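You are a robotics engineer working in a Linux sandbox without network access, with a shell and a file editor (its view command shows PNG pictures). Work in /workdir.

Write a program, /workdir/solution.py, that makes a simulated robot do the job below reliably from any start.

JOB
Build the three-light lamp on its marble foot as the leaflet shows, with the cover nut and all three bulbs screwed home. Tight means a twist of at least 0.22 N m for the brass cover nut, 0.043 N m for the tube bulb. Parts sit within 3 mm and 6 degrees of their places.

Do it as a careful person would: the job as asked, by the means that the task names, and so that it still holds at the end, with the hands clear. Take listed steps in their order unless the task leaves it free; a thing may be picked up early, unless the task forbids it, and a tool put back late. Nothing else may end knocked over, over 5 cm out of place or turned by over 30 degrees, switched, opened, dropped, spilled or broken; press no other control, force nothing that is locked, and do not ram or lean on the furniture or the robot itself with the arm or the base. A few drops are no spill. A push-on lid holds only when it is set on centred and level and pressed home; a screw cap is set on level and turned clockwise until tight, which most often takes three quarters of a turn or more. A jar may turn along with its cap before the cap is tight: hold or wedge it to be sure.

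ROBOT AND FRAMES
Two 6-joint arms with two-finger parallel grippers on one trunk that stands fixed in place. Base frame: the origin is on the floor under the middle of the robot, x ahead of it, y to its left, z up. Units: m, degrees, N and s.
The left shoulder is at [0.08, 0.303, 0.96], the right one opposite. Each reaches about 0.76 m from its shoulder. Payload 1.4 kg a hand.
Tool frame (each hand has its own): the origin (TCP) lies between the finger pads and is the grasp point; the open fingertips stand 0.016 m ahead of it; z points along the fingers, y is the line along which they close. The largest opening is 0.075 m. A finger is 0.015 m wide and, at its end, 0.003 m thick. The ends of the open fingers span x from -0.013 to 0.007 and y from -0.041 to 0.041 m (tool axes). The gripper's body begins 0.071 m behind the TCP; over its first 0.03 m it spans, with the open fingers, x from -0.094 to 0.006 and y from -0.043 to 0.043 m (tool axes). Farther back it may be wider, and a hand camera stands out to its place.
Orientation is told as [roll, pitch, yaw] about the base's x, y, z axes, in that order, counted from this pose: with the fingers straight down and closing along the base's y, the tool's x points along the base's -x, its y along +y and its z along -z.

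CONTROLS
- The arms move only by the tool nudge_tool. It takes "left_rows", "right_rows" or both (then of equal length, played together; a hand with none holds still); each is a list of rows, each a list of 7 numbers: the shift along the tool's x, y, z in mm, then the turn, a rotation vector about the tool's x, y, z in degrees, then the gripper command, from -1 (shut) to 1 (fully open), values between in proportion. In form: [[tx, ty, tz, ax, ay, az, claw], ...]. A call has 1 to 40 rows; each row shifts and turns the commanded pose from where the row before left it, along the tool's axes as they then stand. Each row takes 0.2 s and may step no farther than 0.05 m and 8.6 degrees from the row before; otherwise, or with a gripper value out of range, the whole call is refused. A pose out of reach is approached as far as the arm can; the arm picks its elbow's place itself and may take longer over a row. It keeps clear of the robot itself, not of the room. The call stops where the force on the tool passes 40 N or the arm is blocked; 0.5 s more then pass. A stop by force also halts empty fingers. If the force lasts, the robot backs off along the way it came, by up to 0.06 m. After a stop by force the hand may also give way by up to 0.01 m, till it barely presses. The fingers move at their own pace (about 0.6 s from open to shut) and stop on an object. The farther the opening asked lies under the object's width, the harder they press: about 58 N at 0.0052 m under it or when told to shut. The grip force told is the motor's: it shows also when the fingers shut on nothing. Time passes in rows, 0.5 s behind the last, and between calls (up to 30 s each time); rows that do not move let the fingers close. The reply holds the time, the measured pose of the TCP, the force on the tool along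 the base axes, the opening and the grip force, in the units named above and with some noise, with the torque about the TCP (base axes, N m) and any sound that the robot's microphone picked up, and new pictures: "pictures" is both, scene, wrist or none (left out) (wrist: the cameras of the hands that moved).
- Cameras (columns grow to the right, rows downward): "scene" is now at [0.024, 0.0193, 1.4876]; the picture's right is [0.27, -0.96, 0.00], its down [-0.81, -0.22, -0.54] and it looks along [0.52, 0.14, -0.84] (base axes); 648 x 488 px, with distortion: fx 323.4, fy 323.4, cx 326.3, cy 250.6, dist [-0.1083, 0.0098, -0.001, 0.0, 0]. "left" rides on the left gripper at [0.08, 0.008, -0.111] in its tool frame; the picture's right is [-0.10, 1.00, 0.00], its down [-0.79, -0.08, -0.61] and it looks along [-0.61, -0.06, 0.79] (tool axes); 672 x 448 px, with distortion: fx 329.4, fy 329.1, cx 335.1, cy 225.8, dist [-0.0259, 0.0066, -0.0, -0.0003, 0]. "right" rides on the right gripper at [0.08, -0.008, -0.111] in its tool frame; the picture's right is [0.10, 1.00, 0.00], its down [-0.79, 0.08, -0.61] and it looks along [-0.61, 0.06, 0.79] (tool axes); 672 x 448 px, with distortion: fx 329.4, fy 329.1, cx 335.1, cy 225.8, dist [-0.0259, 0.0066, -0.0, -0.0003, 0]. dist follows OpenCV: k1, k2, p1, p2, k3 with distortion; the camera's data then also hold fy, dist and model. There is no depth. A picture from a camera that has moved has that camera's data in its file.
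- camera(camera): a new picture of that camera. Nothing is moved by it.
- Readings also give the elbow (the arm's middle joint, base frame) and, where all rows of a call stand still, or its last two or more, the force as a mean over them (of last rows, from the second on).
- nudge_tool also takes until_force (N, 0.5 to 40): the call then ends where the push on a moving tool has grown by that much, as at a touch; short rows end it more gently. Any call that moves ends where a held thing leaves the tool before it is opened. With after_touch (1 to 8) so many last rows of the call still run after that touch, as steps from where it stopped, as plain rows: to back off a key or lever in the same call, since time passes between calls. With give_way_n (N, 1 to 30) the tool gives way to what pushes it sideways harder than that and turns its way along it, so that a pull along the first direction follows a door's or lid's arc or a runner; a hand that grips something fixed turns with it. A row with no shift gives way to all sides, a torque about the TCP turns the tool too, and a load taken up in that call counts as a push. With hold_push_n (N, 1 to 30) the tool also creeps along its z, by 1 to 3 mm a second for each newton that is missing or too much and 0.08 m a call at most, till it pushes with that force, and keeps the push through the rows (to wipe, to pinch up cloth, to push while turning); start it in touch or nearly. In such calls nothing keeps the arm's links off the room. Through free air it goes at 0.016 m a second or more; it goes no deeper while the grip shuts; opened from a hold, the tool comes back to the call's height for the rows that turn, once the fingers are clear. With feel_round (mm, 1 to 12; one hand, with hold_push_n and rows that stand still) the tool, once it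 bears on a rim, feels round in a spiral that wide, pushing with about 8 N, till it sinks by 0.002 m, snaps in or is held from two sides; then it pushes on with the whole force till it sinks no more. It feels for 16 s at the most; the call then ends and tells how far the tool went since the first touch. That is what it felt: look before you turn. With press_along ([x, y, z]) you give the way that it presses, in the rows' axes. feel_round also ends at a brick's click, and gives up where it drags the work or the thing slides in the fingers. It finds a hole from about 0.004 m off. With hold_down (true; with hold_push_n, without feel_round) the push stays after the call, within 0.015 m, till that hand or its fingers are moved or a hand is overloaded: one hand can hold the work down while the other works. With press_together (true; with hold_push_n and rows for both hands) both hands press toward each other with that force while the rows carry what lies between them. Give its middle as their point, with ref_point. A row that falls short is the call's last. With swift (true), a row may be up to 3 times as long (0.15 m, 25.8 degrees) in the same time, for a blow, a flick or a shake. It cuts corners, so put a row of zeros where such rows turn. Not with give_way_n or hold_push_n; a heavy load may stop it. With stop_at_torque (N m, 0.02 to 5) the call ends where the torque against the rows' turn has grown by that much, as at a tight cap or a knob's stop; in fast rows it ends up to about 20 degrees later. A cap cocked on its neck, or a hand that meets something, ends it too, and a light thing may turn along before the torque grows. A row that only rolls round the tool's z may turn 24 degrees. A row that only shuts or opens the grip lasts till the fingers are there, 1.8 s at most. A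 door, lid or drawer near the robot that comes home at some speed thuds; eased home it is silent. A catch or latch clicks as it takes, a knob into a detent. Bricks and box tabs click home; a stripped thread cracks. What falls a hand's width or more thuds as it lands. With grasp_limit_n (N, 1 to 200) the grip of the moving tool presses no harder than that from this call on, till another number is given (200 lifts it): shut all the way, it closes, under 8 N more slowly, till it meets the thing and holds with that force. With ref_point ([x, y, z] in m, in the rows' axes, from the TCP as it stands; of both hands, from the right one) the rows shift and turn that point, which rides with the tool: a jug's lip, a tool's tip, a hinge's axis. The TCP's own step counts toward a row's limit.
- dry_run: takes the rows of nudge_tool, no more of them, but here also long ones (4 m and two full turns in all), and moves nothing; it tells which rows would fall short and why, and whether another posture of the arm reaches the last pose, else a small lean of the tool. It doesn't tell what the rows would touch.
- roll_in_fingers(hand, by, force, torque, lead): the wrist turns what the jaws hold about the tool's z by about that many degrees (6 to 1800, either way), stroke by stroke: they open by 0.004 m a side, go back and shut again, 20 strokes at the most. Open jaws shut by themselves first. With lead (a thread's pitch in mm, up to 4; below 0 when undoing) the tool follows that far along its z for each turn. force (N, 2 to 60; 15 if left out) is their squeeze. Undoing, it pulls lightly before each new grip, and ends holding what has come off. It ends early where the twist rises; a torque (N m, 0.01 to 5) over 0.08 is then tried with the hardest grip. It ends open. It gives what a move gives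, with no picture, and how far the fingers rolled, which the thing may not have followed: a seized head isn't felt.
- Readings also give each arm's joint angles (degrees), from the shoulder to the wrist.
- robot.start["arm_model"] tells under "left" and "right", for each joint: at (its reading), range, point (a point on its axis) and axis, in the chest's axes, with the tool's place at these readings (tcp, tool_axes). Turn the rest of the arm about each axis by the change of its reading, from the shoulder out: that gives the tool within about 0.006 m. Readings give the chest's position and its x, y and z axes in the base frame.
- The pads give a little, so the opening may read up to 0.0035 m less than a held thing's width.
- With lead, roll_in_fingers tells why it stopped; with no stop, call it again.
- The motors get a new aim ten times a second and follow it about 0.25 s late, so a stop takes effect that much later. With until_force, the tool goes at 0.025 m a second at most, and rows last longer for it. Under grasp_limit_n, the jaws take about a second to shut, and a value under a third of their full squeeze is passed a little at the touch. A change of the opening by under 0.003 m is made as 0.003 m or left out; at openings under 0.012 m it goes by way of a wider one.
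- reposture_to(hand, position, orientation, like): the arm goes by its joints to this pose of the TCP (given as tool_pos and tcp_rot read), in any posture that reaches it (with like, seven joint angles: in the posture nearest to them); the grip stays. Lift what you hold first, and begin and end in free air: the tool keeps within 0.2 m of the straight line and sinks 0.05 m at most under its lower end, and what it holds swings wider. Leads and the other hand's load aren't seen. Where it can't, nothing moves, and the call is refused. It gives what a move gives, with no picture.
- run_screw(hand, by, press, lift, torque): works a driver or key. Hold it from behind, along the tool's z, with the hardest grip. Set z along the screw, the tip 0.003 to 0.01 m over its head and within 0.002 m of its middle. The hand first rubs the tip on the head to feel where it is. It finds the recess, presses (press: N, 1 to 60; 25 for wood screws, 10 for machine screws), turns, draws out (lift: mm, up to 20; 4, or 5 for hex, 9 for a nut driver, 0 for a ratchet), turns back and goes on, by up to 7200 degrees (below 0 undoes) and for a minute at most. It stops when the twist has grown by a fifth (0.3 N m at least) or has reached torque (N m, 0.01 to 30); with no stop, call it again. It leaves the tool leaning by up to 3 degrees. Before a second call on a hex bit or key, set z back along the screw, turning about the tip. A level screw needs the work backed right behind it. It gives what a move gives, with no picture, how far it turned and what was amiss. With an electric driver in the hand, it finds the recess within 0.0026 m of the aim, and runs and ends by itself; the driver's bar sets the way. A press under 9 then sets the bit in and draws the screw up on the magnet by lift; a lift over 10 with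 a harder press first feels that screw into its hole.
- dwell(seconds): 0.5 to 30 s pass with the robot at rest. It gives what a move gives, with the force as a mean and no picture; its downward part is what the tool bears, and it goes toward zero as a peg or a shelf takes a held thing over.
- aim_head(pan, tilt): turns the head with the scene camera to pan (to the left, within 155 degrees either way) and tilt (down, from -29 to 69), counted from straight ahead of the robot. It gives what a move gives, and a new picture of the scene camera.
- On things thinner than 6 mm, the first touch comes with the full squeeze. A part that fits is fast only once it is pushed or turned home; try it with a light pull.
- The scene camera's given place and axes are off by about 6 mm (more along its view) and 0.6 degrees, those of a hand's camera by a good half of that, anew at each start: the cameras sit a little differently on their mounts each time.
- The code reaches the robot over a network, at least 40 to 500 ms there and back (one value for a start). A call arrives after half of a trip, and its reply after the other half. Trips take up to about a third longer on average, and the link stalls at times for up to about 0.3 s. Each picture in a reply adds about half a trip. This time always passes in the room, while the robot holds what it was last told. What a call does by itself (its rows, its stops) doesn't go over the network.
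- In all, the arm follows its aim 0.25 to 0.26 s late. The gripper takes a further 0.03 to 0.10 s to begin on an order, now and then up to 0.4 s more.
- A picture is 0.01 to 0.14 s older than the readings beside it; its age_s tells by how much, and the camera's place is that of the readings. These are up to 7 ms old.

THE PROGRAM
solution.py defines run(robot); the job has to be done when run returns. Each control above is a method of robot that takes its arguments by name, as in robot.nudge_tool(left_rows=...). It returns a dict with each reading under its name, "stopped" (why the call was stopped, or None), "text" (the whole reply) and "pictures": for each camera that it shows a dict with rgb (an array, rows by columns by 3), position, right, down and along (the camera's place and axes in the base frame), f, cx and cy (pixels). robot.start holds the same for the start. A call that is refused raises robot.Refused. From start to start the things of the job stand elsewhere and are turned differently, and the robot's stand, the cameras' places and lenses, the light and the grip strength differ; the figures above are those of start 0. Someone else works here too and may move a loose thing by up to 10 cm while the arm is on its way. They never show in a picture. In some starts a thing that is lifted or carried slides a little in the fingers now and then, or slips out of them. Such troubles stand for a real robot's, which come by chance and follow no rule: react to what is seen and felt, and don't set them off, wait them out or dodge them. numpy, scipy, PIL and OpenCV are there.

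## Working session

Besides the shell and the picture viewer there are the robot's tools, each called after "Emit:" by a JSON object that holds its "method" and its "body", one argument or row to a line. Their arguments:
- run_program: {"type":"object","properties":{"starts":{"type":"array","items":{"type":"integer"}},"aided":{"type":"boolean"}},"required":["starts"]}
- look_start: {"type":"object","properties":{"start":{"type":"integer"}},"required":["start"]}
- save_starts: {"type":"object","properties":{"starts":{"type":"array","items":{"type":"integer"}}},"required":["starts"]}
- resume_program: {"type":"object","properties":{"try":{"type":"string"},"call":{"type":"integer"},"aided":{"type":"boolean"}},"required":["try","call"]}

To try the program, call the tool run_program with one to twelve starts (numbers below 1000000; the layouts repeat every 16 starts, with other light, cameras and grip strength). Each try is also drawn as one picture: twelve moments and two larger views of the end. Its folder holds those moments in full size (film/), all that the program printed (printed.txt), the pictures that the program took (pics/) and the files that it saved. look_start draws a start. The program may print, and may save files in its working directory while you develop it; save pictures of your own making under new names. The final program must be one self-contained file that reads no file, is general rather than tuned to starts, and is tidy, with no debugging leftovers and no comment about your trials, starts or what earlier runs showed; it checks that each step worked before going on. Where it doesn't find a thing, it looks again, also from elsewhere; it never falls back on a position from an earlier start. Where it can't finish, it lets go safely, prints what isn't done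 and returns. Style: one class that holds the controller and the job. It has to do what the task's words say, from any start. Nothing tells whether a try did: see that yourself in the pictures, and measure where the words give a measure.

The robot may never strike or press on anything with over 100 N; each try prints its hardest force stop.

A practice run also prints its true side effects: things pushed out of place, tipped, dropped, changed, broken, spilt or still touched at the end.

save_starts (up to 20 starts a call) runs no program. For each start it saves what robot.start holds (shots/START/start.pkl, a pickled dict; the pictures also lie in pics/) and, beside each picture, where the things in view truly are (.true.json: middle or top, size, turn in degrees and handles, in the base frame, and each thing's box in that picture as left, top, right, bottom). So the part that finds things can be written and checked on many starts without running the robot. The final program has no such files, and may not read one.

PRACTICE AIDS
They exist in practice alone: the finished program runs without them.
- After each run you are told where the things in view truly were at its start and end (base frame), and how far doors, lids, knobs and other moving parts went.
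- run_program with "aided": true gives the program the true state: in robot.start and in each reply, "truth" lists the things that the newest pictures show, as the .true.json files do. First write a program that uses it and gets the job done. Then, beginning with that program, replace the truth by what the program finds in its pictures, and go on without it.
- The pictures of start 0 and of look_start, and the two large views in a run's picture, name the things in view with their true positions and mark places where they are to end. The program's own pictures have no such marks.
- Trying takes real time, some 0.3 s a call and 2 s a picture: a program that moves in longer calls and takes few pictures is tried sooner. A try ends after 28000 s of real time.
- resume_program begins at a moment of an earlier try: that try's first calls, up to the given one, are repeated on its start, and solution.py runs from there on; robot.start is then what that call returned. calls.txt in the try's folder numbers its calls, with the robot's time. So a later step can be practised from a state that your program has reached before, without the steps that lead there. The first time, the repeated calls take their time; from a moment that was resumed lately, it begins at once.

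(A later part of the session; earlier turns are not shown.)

View /workdir/tmp/a.png

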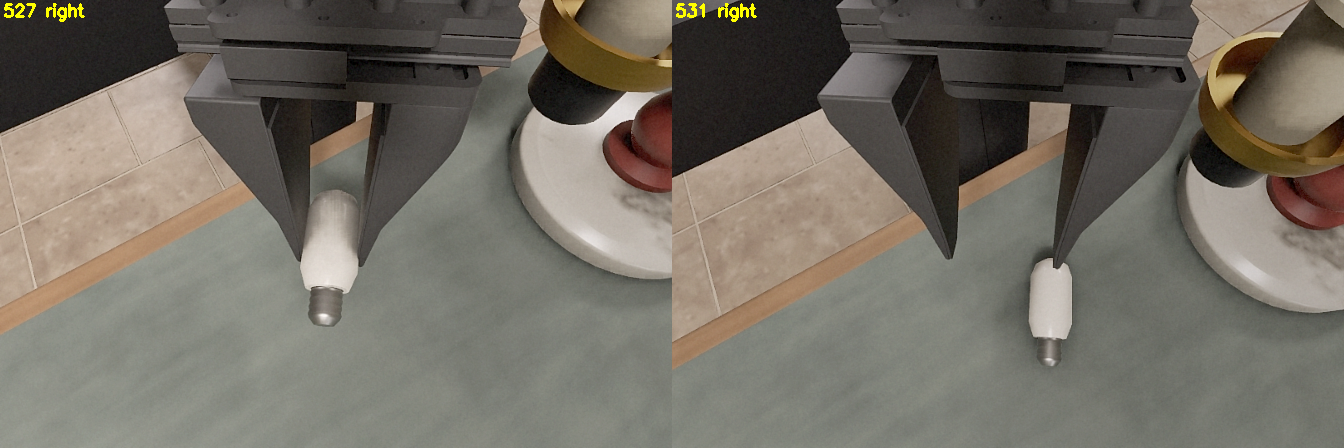

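```bash
cd /workdir && ./lg 029_start5 607 700 | cut -c1-130 | grep -v " lamp \|sight\|seated\|entered\|lowered\| miss "; echo; ./lg 029_start3 0 100 | cut -c1-130 | grep -v " lamp \|sight\|seated\|entered\|lowered\| miss "; ./lg 029_start3 245 300 | cut -c1-130 | grep "=====\|SETB\|leg"
```

```text
609 ===== shade 0 clock 1711.4 real 2325 cpu 88
609 leg shade direct left 0.32
611 rests shade [ 1.9 -2.4  1.9]
614 rests shade [ 0.9 -0.6  0.2]
616 gripped shade left 30.0 [-1.1  0.5  0.3] 3.5 14.4
616 SETBACK the shade wasn't between the fingers
622 ===== shade 0 clock 1739.1 real 2340 cpu 89
622 leg shade direct left 1.08
624 rests shade [ 0.5 -1.2  0.7]
626 rests shade [-0.3  1.3  0.5]
628 gripped shade left 22.0 [-1.7  1.3 -3.8] -0.6 12.2
629 ===== mount shade 0 clock 1754.7 real 2352 cpu 90
645 ===== shade 1 clock 1790.5 real 2396 cpu 92
645 leg shade direct left 0.01
647 rests shade [-1.   0.8 -0.7]
650 rests shade [ 1.  -0.8  0.4]
652 gripped shade left 22.0 [-0.7  1.2 -0.1] 3.8 10.2
652 SETBACK the shade wasn't between the fingers
655 ===== shade 1 clock 1816.9 real 2414 cpu 93
655 leg shade direct left 1.11
656 rests shade [0.9 1.5 0.2]
659 rests shade [-1.7 -0.6 -0.4]
661 gripped shade left 15.0 [-0.7  1.1 -0.8] 1.6 11.1
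662 ===== mount shade 1 clock 1832.8 real 2427 cpu 93
677 ===== shade 2 clock 1866.9 real 2471 cpu 95
677 leg shade direct left 0.14
679 rests shade [1.1 0.9 0.1]
682 rests shade [-0.9 -0.7  0.7]
684 gripped shade left 22.0 [-0.8  0.1 -0.8] 0.9 14.8
685 ===== mount shade 2 clock 1889.9 real 2487 cpu 96
699 ===== end clock 1929.1 real 2534 cpu 99

11 found [] {}
11 site [0.4 0. ] 70 3.59 5.32
11 ===== foot 3 clock 51.3 real 113 cpu 24
11 leg bulb table right 13.27
13 rests bulb [ 1.1  0.5 -1.4]
15 rests bulb [ 1.4 -0.1 -0.1]
17 gripped bulb right -45.0 [-1.   0.3 -0.1] -1.3 13.4
22 set down [ 1.6  0.2 -1.8] [ 0.1 -0.2 -0. ] [0.0, -1.0, -1.1]
24 rests bulb [ 0.3 -0.6 -0.9]
24 ===== foot 3 clock 110.2 real 159 cpu 26
24 SETBACK no way to move the cup
27 ===== foot 3 clock 116.5 real 164 cpu 28
27 leg foot table left 0.36
29 rests foot [ 2.1 -1.  -0.8]
31 rests foot [0.9 0.8 0.1]
33 gripped foot left 22.0 [ 0.   0.8 -1.8] 0.5 57.2
38 set down [-1.5  1.7 -0. ] [ 0.6  0.4 -0. ] [-5.0, 4.7, 6.0]
40 rests foot [-0.4 -1.2  0.8]
40 ===== column 3 clock 155.4 real 197 cpu 30
40 leg column direct left 0.01
41 rests column [ 0.9 -2.1 -0.2]
45 rests column [ 0.2 -0.4  0.4]
46 SETBACK the fingers met something beside the column
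49 ===== column 3 clock 175.2 real 211 cpu 31
49 leg column direct left 0.39
50 rests column [ 2.4  1.4 -0.8]
53 rests column [-1.6 -0.8 -0.2]
55 gripped column left 30.0 [ 1.2 -0.6 -0.1] -0.6 27.2
56 ===== mount column 3 clock 194.7 real 227 cpu 33
68 ===== hub 3 clock 222.6 real 258 cpu 34
68 leg hub direct left 0.01
70 rests hub [-0.2 -2.2  0.4]
73 rests hub [2.1 1.7 0.6]
75 gripped hub left 22.0 [ 0.9 -0.7 -0.4] -0.3 32.4
76 ===== mount hub 3 clock 244.9 real 273 cpu 34
90 ===== arm 0 clock 277.8 real 311 cpu 36
90 leg arm direct right 0.32
92 rests arm [-2.2  3.4 -2. ]
94 rests arm [ 0.5 -0.   0.1]
96 gripped arm right 30.0 [-0.5 -2.1 -3.1] -0.8 43.2
97 ===== mount arm 0 clock 297.6 real 327 cpu 37
97 SETBACK the arm can't be brought to its seat as it is held
97 ===== arm 0 clock 297.6 real 327 cpu 37
97 leg arm table right 4.45
100 set down [2.5 2.8 0.2] [ 0.5 -0.3 -0.1] [0.3, -0.1, -0.2]
250 ===== cup 0 clock 723.1 real 835 cpu 52
250 leg cup direct left 0.01
257 ===== mount cup 0 clock 744.1 real 849 cpu 53
270 ===== cup 2 clock 776.9 real 884 cpu 54
270 leg cup direct left 0.92
278 ===== mount cup 2 clock 801.7 real 904 cpu 55
291 ===== cup 1 clock 832.1 real 938 cpu 57
291 SETBACK no way to move the cup
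291 ===== cup 1 clock 832.1 real 938 cpu 57
291 SETBACK no way to move the cup
291 ===== cup 1 clock 832.1 real 939 cpu 57
291 SETBACK no way to move the cup
293 ===== end clock 842.5 real 945 cpu 58
```

```bash
cd /workdir && ./lg 029_start6 0 50 | cut -c1-130 | grep "=====\|SETB\|leg\|site";  ./lg 029_start6 370 600 | cut -c1-130 | grep "=====\|SETB\|leg\|gripped\|found"; echo; ./lg 029_start2 0 127 | cut -c1-130 | grep -v " lamp \|sight\|seated\|entered\|lowered\| miss "; ./lg 029_start8 | grep -B6 -A6 SETB | cut -c1-130
```

```text
11 site [ 0.4 -0. ] 60 4.82 27.14
11 ===== foot 3 clock 45.2 real 119 cpu 27
11 SETBACK no way to move the bulb
11 ===== foot 3 clock 45.2 real 119 cpu 27
11 leg arm table left 4.57
24 ===== foot 3 clock 101.4 real 161 cpu 29
24 leg foot table left 0.01
37 ===== column 3 clock 133.2 real 193 cpu 32
37 leg column direct right 0.01
44 ===== mount column 3 clock 150.9 real 208 cpu 33
372 ===== sleeve 2 clock 886.9 real 1078 cpu 71
372 leg sleeve direct right 0.01
374 SETBACK the sleeve isn't where it was
380 ===== sleeve 2 clock 899.8 real 1089 cpu 71
383 found [('sleeve', 0.67, 0)] {}
383 ===== sleeve 2 clock 911.2 real 1102 cpu 74
383 leg sleeve direct left 0.9
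389 gripped sleeve left 30.0 [-0.7 -1.   0.1] -0.7 15.6
390 ===== mount sleeve 2 clock 929.3 real 1117 cpu 75
403 ===== sleeve 1 clock 955.4 real 1154 cpu 76
403 leg sleeve direct left 0.01
409 gripped sleeve left 22.0 [-0.6 -0.9  1.4] -1.2 15.6
410 ===== mount sleeve 1 clock 972.4 real 1169 cpu 77
423 ===== bulb 0 clock 998.5 real 1210 cpu 78
423 leg bulb direct right 0.52
428 SETBACK the fingers met something beside the bulb
434 ===== bulb 0 clock 1019.5 real 1226 cpu 79
434 leg bulb direct right 1.68
440 gripped bulb right 30.0 [-1.1  0.4 -1.4] -1.2 14.0
441 ===== mount bulb 0 clock 1032.0 real 1238 cpu 80
453 ===== bulb 0 clock 1053.5 real 1272 cpu 81
491 ===== bulb 2 clock 1143.1 real 1482 cpu 83
491 leg bulb table right 12.14
499 gripped bulb right 90.0 [-1.7 -0.8 -1.2] -1.2 13.8
506 ===== bulb 2 clock 1179.4 real 1516 cpu 85
506 leg bulb air right 6.62
511 gripped bulb right -105.0 [ 0.3 -0.2 -0.2] -1.0 16.6
518 gripped bulb left 30.0 [ 2.  -0.5  0.4] -1.2 10.9
522 ===== bulb 2 clock 1222.5 real 1563 cpu 87
522 leg bulb direct left 0.07
522 ===== mount bulb 2 clock 1222.5 real 1563 cpu 87
540 ===== bulb 2 clock 1254.3 real 1612 cpu 88
578 ===== bulb 1 clock 1342.5 real 1825 cpu 90
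578 SETBACK no way to move the bulb
584 ===== bulb 1 clock 1349.5 real 1830 cpu 91
584 SETBACK no way to move the bulb
584 ===== bulb 1 clock 1349.5 real 1830 cpu 91
584 SETBACK no way to move the bulb
586 ===== end clock 1355.1 real 1834 cpu 91

11 found [] {}
11 site [ 0.4 -0.1] 110 6.7 23.33
11 ===== foot 3 clock 54.0 real 113 cpu 23
11 leg nut table right 5.08
13 rests nut [-1.   0.5 -0.5]
15 rests nut [ 0.3 -0.6  0.2]
17 gripped nut right 8.0 [-1.1 -0.2 -0.2] -0.7 29.0
22 set down [ 3.1  1.2 -1. ] [ 0.3 -0.6  0.2] [-0.6, 0.3, -1.3]
24 rests nut [-0.5  0.2 -1.6]
24 ===== foot 3 clock 114.0 real 156 cpu 25
24 leg arm table left 5.3
26 rests arm [ 0.7 -0.4 -0.8]
29 rests arm [ 0.2 -0.4  1. ]
31 gripped arm left 22.0 [-1.6  1.  -2. ] -0.9 49.7
36 set down [ 2.3 -1.1  0.4] [-0.  -0.6  0.2] [-0.2, 0.8, 0.7]
38 rests arm [-1.   2.5  0.4]
38 ===== foot 3 clock 159.3 real 200 cpu 28
38 SETBACK no way to move the bulb
44 ===== foot 3 clock 170.1 real 207 cpu 29
44 leg foot table left 0.74
46 rests foot [-7.  -1.6  0.1]
46 SETBACK the foot isn't where it was
49 ===== foot 3 clock 181.5 real 215 cpu 30
52 found [('foot', 0.89, 0)] {}
52 ===== foot 3 clock 199.2 real 229 cpu 33
52 leg foot table right 1.76
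54 rests foot [-5.4  0.9 -0.4]
56 rests foot [ 0.8 -0.5  0. ]
58 gripped foot right 37.0 [-0.  -0.7 -2.9] 0.5 50.2
64 set down [2.7 2.  0. ] [ 0.2 -0.2 -0.5] [-1.7, -5.5, 5.8]
66 rests foot [ 0.8 -2.   1.6]
66 ===== column 3 clock 249.6 real 277 cpu 39
66 leg column direct left 0.01
68 rests column [-2.4 -2.8  1.3]
71 rests column [0.6 0.2 0. ]
73 gripped column left 22.0 [-0.5 -1.4 -2.5] -0.6 29.1
74 ===== mount column 3 clock 274.5 real 296 cpu 41
87 ===== hub 3 clock 306.7 real 331 cpu 42
87 leg hub direct left 0.01
89 rests hub [ 1.  -1.1 -0. ]
91 rests hub [-0.6 -0.2  0.3]
93 gripped hub left 22.0 [-1.7  1.   0.6] -0.4 30.5
94 ===== mount hub 3 clock 327.1 real 345 cpu 42
95   !! ['stopped in row 4 (left hand): the held thing left the tool; the commanded pose is now the measured one']
95 SETBACK the hub slipped out of the fingers
98 ===== hub 3 clock 335.4 real 350 cpu 43
101 found [('hub', 0.74, 0)] {}
101 ===== hub 3 clock 348.7 real 363 cpu 47
101 leg hub direct left 0.85
102 rests hub [-0.7 -0.6  0.2]
104 rests hub [-0.1 -0.5  0.1]
106 gripped hub left 22.0 [ 0.  -0.6 -2.9] -0.4 30.1
107 ===== mount hub 3 clock 367.6 real 377 cpu 48
119 ===== arm 2 clock 394.9 real 407 cpu 49
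119 leg arm direct right 0.01
121 rests arm [-0.   0.  -0.8]
124 rests arm [ 0.1  0.7 -0.6]
126 gripped arm right 22.0 [ 0.6 -0.2 -2.1] -0.8 50.2
127 ===== mount arm 2 clock 419.7 real 426 cpu 51
17 gripped nut left 22.0 [ 1.2 -0.6  0.8] -1.1 27.8
22 set down [ 1.2  0.8 -0.5] [-0.1 -0.4 -0.1] [-1.0, -0.3, 0.0]
24 rests nut [-1.2  0.9 -0.7]
24 ===== foot 3 clock 96.9 real 153 cpu 26
24 leg foot table left 0.19
25 rests foot [-3.9 -2.1 -0.9]
25 SETBACK the foot isn't where it was
28 ===== foot 3 clock 106.2 real 161 cpu 27
31 found [('foot', 0.79, 0)] {}
31 ===== foot 3 clock 116.6 real 172 cpu 31
31 leg foot table left 1.04
32 rests foot [-1.  -0.3  0.8]
35 rests foot [ 0.3  0.4 -0.5]
```

```bash
cd /workdir; ls; wc -l src/*; cat build.py
```

```text
__pycache__
build.py
devlib.py
devrun.py
dims.py
dv.py
errfit.py
final.py
fits.py
kin.py
kin0.py
lg
mont.py
pics
rect.py
runs
sfm.py
shots
sol_dev.py
solution.py
src
start0
t_ba.py
tmp
zoom.py
   302 src/a_head.py
   143 src/b1_shapes.py
   152 src/b2_fit.py
   223 src/b3_find.py
   109 src/b4_plan.py
   203 src/c_ctl.py
    80 src/d_look.py
   286 src/e_plan.py
   201 src/f_skill.py
   170 src/g_hand.py
   120 src/h_job.py
  1989 total
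"""src/*.py -> final.py (self-contained, no dev lines)"""
import glob,re,ast
src=''.join(open(f).read() for f in sorted(glob.glob('/workdir/src/*.py')))
out=''.join(l for l in src.splitlines(True) if not l.rstrip().endswith('#D'))
ast.parse(out)
assert not re.search(r'self\.(say|show|mark|heard)\(',out)
open('/workdir/final.py','w').write(out)
print(len(out.splitlines()),'lines, longest',max(map(len,out.splitlines())))
```

```bash
cd /workdir; cat src/c_ctl.py src/d_look.py
```

```text
# x, y, z in m; heading and tilt in degrees
SURVEY = {
    "left": [(.25, .50, .97, 35, 5), (.33, .60, .97, 10, 15), (.36, .55, .97, -60, 10), (.24, .36, .94, -10, 20),
             (.38, .36, .96, 55, 10), (.38, .32, .95, -50, 35), (.25, .28, 1.0, -85, 0), (.26, .14, .94, -20, 20),
             (.40, .12, .97, -25, 40), (.36, .06, .96, -100, 15), (.28, .10, .98, 30, 0)],
    "right": [(.26, -.08, .97, 10, 10), (.38, -.04, .96, 80, 20), (.40, -.12, .96, 20, 40), (.36, -.14, .97, -45, 0),
              (.24, -.20, .93, 40, 20), (.26, -.28, 1.0, 85, 0), (.38, -.30, .95, 50, 35), (.24, -.33, .94, 0, 15),
              (.36, -.42, .96, 70, 10), (.30, -.48, .97, 25, 25), (.27, -.42, .98, -10, -5)]}


STEM = 3        # the stack of parts on the foot's stem; the stacks 0 to 2 stand on the arms

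# in the leaflet's order: the height of each seat over its foot or arm, and how far the part is lowered onto it (mm)
SEATS = {"column": (23.6, 94.4), "hub": (81.6, 36.4), "arm": (88.6, 14.5), "nut": (103, 15), "cup": (26.3, 53.7),
         "sleeve": (29, 51), "bulb": (66.6, 13.5), "shade": (63, 61.5)}
# how far over its seat a screwed part meets its thread, and how near its seat it is seen when home (mm);
# the squeeze (N), press (mm) and twist (N m) that tighten it; how far the fingers slip round it, if it gives no stop
THREADS = {"nut": Record(start=7.7, home=1.4, squeeze=35, press=12, twist=0.3, slip=np.inf),
           "bulb": Record(start=6, home=1.7, squeeze=11, press=3, twist=0.13, slip=400 * DEG)}
HANGING = turned(np.eye(4), (0, 3 * DEG, 0), (-EYE, 0, 0))      # how an arm hangs till the nut holds it
LIMIT = 8       # setbacks in a row after which the job is given up
SHAKE = np.array([0.8, 0.7, 0.8, 1.3, 1.5, 1.5]) * DEG      # more than friction holds each joint back


def stacks_of(kind):
    return range(3) if COUNTS[kind] == 3 else [STEM]


def seat_on(foot, kind, stack):
    """The pose of a part when it is home, on a foot that stands there."""
    if stack != STEM:
        foot = foot @ upright(0, 0, 0, stack * 120 * DEG) @ pose((PIN + EYE, 0, SEATS["arm"][0] * MM))
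    return foot if kind in ("foot", "arm") else foot @ pose(SEATS[kind][0] * MM * UP)


def mouth_of(kind):
    """The point of a part that goes onto its seat first."""
    return np.array([-EYE * (kind == "arm"), 0, 0])


def first_perch(kind):
    """How a part rests over its seat when it has just been put on."""
    return HANGING if kind == "arm" else pose(THREADS[kind].start * MM * UP) if kind in THREADS else np.eye(4)


def lamp_at(foot, before=None):
    """The shapes and poses of the lamp's parts, up to a kind."""
    kinds = takewhile(lambda kind: kind != before, ["foot", *SEATS])
    return [(SHAPES[kind], seat_on(foot, kind, stack)) for kind in kinds for stack in stacks_of(kind)]


def station(x, y, z, heading, tilt):
    return tool_pose(np.array([x, y, z]), heading * DEG, tilt * DEG)


def eased(count):
    """Shares of a way that starts and ends gently."""
    share = np.arange(1, count + 1) / count
    return share - 0.4 * np.sin(2 * np.pi * share) / (2 * np.pi)


class Setback(Exception):
    """A step didn't work as planned."""


class LampBuilder:
    """The controller and the job."""

    def __init__(self, robot):
        self.robot, self.reply = robot, robot.start
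        self.errors = {hand: np.zeros(len(MOUNT_DOUBT)) for hand in HANDS}
        self.level = np.eye(4)
        self.aim = {hand: self.read_pose(hand) for hand in HANDS}
        self.opening = {hand: 0.075 for hand in HANDS}
        self.parts, self.traces, self.site = [], [], None
        self.setbacks = 0
        self.dice = np.random.default_rng(0)

    # ------------------------------------------------------------ readings and moves

    def read_pose(self, hand):
        T = pose(self.reply[f"{hand}_tool_pos"])
        T[:3, :3] = Rotation.from_euler("xyz", self.reply[f"{hand}_tcp_rot"], degrees=True).as_matrix()
        return T @ FINGERS_DOWN

    def joints(self, hand):
        return np.delete(self.reply[f"{hand}_joint angles"], 2) * DEG

    def width(self, hand):
        return self.reply[f"{hand}_gripper_width"]

    def correction(self, hand, q):
        return self.level @ corrected(hand, q, self.errors[hand])

    def tool(self, hand):
        """Where the tool truly is."""
        return self.correction(hand, self.joints(hand)) @ self.read_pose(hand)

    def goal(self, hand):
        """Where the tool truly comes to rest if nothing is in its way."""
        return self.correction(hand, inverse(hand, self.aim[hand])[0]) @ self.aim[hand]

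    def in_motor_terms(self, hand, T):
        q = inverse(hand, inv(self.level) @ T)[0]
        return inv(self.correction(hand, q - joint_error(hand, q - self.errors[hand][:6], self.errors[hand]))) @ T

    def rebase(self, hand):
        """Counts further moves from where the tool rests, which makes up for friction and load."""
        self.aim[hand] = self.read_pose(hand)

    def play(self, moves, pictures="none", **options):
        """Takes each hand through its poses, one a row; a number among them is a new opening. False if cut short."""
        rows, stride = {hand: [] for hand in moves}, 2.5 if options.get("swift") else 1
        for hand, poses in moves.items():
            for T in poses:
                if np.isscalar(T):
                    self.opening[hand], target = T, self.aim[hand]
                else:
                    target = self.in_motor_terms(hand, T)
                step = inv(self.aim[hand]) @ target
                shift, turn = step[:3, 3] / MM, turn_between(np.eye(4), step)
                count = int(max(norm(shift) / 48, norm(turn) / (8.4 * DEG)) / stride) + 1
                rows[hand] += [np.r_[shift @ pose(turn=turn * k / count)[:3, :3] / count, turn / DEG / count,
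                                     min(self.opening[hand] / 0.0375 - 1, 1)].round(4).tolist() for k in range(count)]
                self.aim[hand] = target
        total = max(map(len, rows.values()))
        for hand in rows:
            rows[hand] += [[0.0] * 6 + rows[hand][-1][6:]] * (total - len(rows[hand]))
        for first in range(0, total, 40):
            self.reply = self.robot.nudge_tool(**{f"{hand}_rows": rows[hand][first:first + 40] for hand in rows},
                                               pictures=pictures if first + 40 >= total else "none", **options)
            self.heard()  #D
            for part in self.parts:
                if part.hand:
                    part.T = self.tool(part.hand) @ inv(part.hold)
            if self.reply["stopped"] or any("out of reach" in key for key in self.reply):
                for hand in rows:
                    self.rebase(hand)
                    if "left the tool" in str(self.reply["stopped"]) and self.held(hand):
                        self.lose(self.held(hand), "slipped out of the fingers")
                return False
        return True

    def line(self, start, end, step):
        """Poses along a straight move."""
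        shift, turn = end[:3, 3] - start[:3, 3], turn_between(start, end)
        count = int(np.ceil(1.4 * max(norm(shift) / step, norm(turn) / (8 * DEG), 0.1)))
        return [shifted(turned(start, s * turn, start[:3, 3]), s * shift) for s in eased(count)]

    def swing(self, hand, start, end):
        """Poses along a move in which all joints turn evenly."""
        a, b = inverse(hand, start)[0], inverse(hand, end)[0]
        way = forward(hand, np.linspace(a, b, 9))[0]
        count = 1.4 * 8 * max(max(norm(B[:3, 3] - A[:3, 3]) / 0.045, norm(turn_between(A, B)) / (8 * DEG))
                              for A, B in zip(way, way[1:]))
        return list(forward(hand, a + eased(int(count) + 1)[:, None] * (b - a))[0])

    def glide(self, hand, *stations, step=0.03, rest=0, **options):
        """Straight moves from station to station."""
        poses = [self.goal(hand)]
        for T in stations:
            poses += self.line(poses[-1], T, step)
        return self.play({hand: poses[1:] + poses[-1:] * rest}, **options)

    def grip(self, hand, opening, newtons=200):
        self.play({hand: [opening]}, grasp_limit_n=newtons)
        self.rebase(hand)
        return self.width(hand)

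    def travel(self, hand, end, **options):
        """Takes a hand to a pose by a free way."""
        poses = [self.goal(hand)]
        for T in self.plan_route(hand, poses[0], end):
            poses += self.swing(hand, poses[-1], T)
        through = self.play({hand: poses[1:] + poses[-1:]}, **options)
        self.check_grip(hand)
        if not through:
            raise Setback(f"the {hand} hand was stopped on its way")

    def park(self, hand):
        home = station(0.25, 0.35 * SIDE[hand], 0.98, 0, 10)
        if norm(self.goal(hand)[:3, 3] - home[:3, 3]) > 0.02:
            self.travel(hand, home)

    def shake(self, hand, T):
        """Poses of a dying shake of all joints about T, which leaves none held back by friction but hardly moves the tool."""
        q = inverse(hand, T)[0]
        ways = SHAKE * (2 * np.indices([2] * 6).reshape(6, -1).T - 1)
        way = ways[norm((forward(hand, q + ways)[0] - T)[:, :3, 3] * (1, 1, 2)).argmin()]
        return list(forward(hand, q + np.outer([1, -0.85, 0.7, -0.55, 0.4, -0.25, 0.1, 0], way))[0])

    def settle(self, hand, T, within):
        """Brings the tool to rest at T."""
        for _ in range(3):
            if not self.play({hand: self.line(self.goal(hand), T, 0.01) + self.shake(hand, T)}):
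                raise Setback(f"the {hand} hand was stopped")
            miss = self.tool(hand)[:3, 3] - T[:3, 3]
            self.say("settle", hand, miss / MM, turn_between(T, self.tool(hand)) / DEG)  #D
            if norm(miss * (1, 1, 0.4)) < within and norm(turn_between(T, self.tool(hand))) < within / 0.05:
                break
            self.rebase(hand)

    # ------------------------------------------------------------ looking

    def view(self, hand):
        picture = self.reply["pictures"][hand]
        view = Record(hand=hand, rgb=picture["rgb"], given=camera_pose(picture), dist=np.array(picture["dist"], float),
                      K=np.array([[picture["f"], 0, picture["cx"]], [0, picture["fy"], picture["cy"]], [0, 0, 1]]),
                      q=self.joints(hand), read=self.read_pose(hand), widths={h: self.width(h) for h in HANDS},
                      readings={h: (self.joints(h), self.read_pose(h)) for h in HANDS})
        return prepare(self.placed(view))

    def look(self, hand):
        self.reply = {**self.reply, "pictures": self.robot.camera(camera=hand)["pictures"]}
        return self.view(hand)

    def placed(self, view, T=None):
        """Sets where a view's camera and the hands were."""
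        tools = {hand: self.correction(hand, q) @ read for hand, (q, read) in view.readings.items()}
        tool = tools[view.hand]
        view.T = seated(tool @ inv(view.read) @ view.given, tool, self.errors[view.hand][6:12]) if T is None else T
        view.hands = [shape for hand in HANDS for shape in hand_shapes(tools[hand], view.widths[hand])]
        view.open = 1 - painted(view, view.hands)
        return view

    def look_round(self):
        """Takes both cameras over the empty-handed round of stations."""
        views = []
        for stations in zip(*SURVEY.values()):
            ways = {hand: self.swing(hand, self.goal(hand), station(*s)) for hand, s in zip(SURVEY, stations)}
            self.play({hand: way + way[-1:] * 2 for hand, way in ways.items()}, pictures="wrist")
            views += [self.view(hand) for hand in HANDS]
        return views

    def shapes(self, *but):
        return [(SHAPES[part.kind], part.T) for part in self.parts if not any(part is b for b in but)]

    def loose(self, kind):
        return [part for part in self.parts if part.kind == kind and part.stack is None]

    def missing(self):
        counts = {kind: count - sum(part.kind == kind for part in self.parts) for kind, count in COUNTS.items()}
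        return {kind: count for kind, count in counts.items() if count}

    def add_missing(self, views, region, rests):
        things, self.guesses = find_things(views, self.bare, region, self.missing(), self.shapes(), rests)
        self.parts += [Record(kind=thing.kind, T=thing.T, hand=None, stack=None, cleared=False, share=thing.share) for thing in things]
        self.say('found', [(t.kind, round(t.share, 2), round(lean_of(t.T) / DEG)) for t in things if len(things) < 5], self.missing())  #D

    def refit(self, views, lift):
        for part in self.parts:
            others = self.shapes(part)
            found = locate(best_views(views, SHAPES[part.kind], part.T, 4, others), part.kind, part.T, 2 * MM, others,
                           lift, any_yaw=part.kind == "bulb")
            part.T, part.share = found.T, found.share

    def survey(self):
        """Learns the arms' errors, finds the things, and maps the table."""
        views = self.look_round()
        self.errors = bundle_adjust(views)[0]
        self.map_table(views)

    def map_table(self, views):
        self.bare = {hand: table_hue([view for view in views if view.hand == hand]) for hand in HANDS}
        self.region = work_region(bare_table(views, self.bare))
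        self.add_missing(views, self.region, usual_rests)
        self.refit(views, 3 * MM)
        self.level = levelling(self.parts)
        for view in views:
            self.placed(view, self.level @ view.T)
        for part in self.parts:
            part.T = grounded(part.kind, shifted(part.T, carry(self.level, part.T[:3, 3]) - part.T[:3, 3]))
        if self.missing():
            self.add_missing(views, self.region, usual_rests)
        self.refit(views, MM)
        covered = np.any([footprint(*thing) for thing in self.shapes()], 0)
        top = bare_table(views, self.bare)
        free = top | (distance_to(covered) < 0.012)
        holes = ndimage.label(~free)[0]
        self.free = free | (np.bincount(holes.ravel()) < 100)[holes]
        self.clutter = clutter(self.free, top)
```

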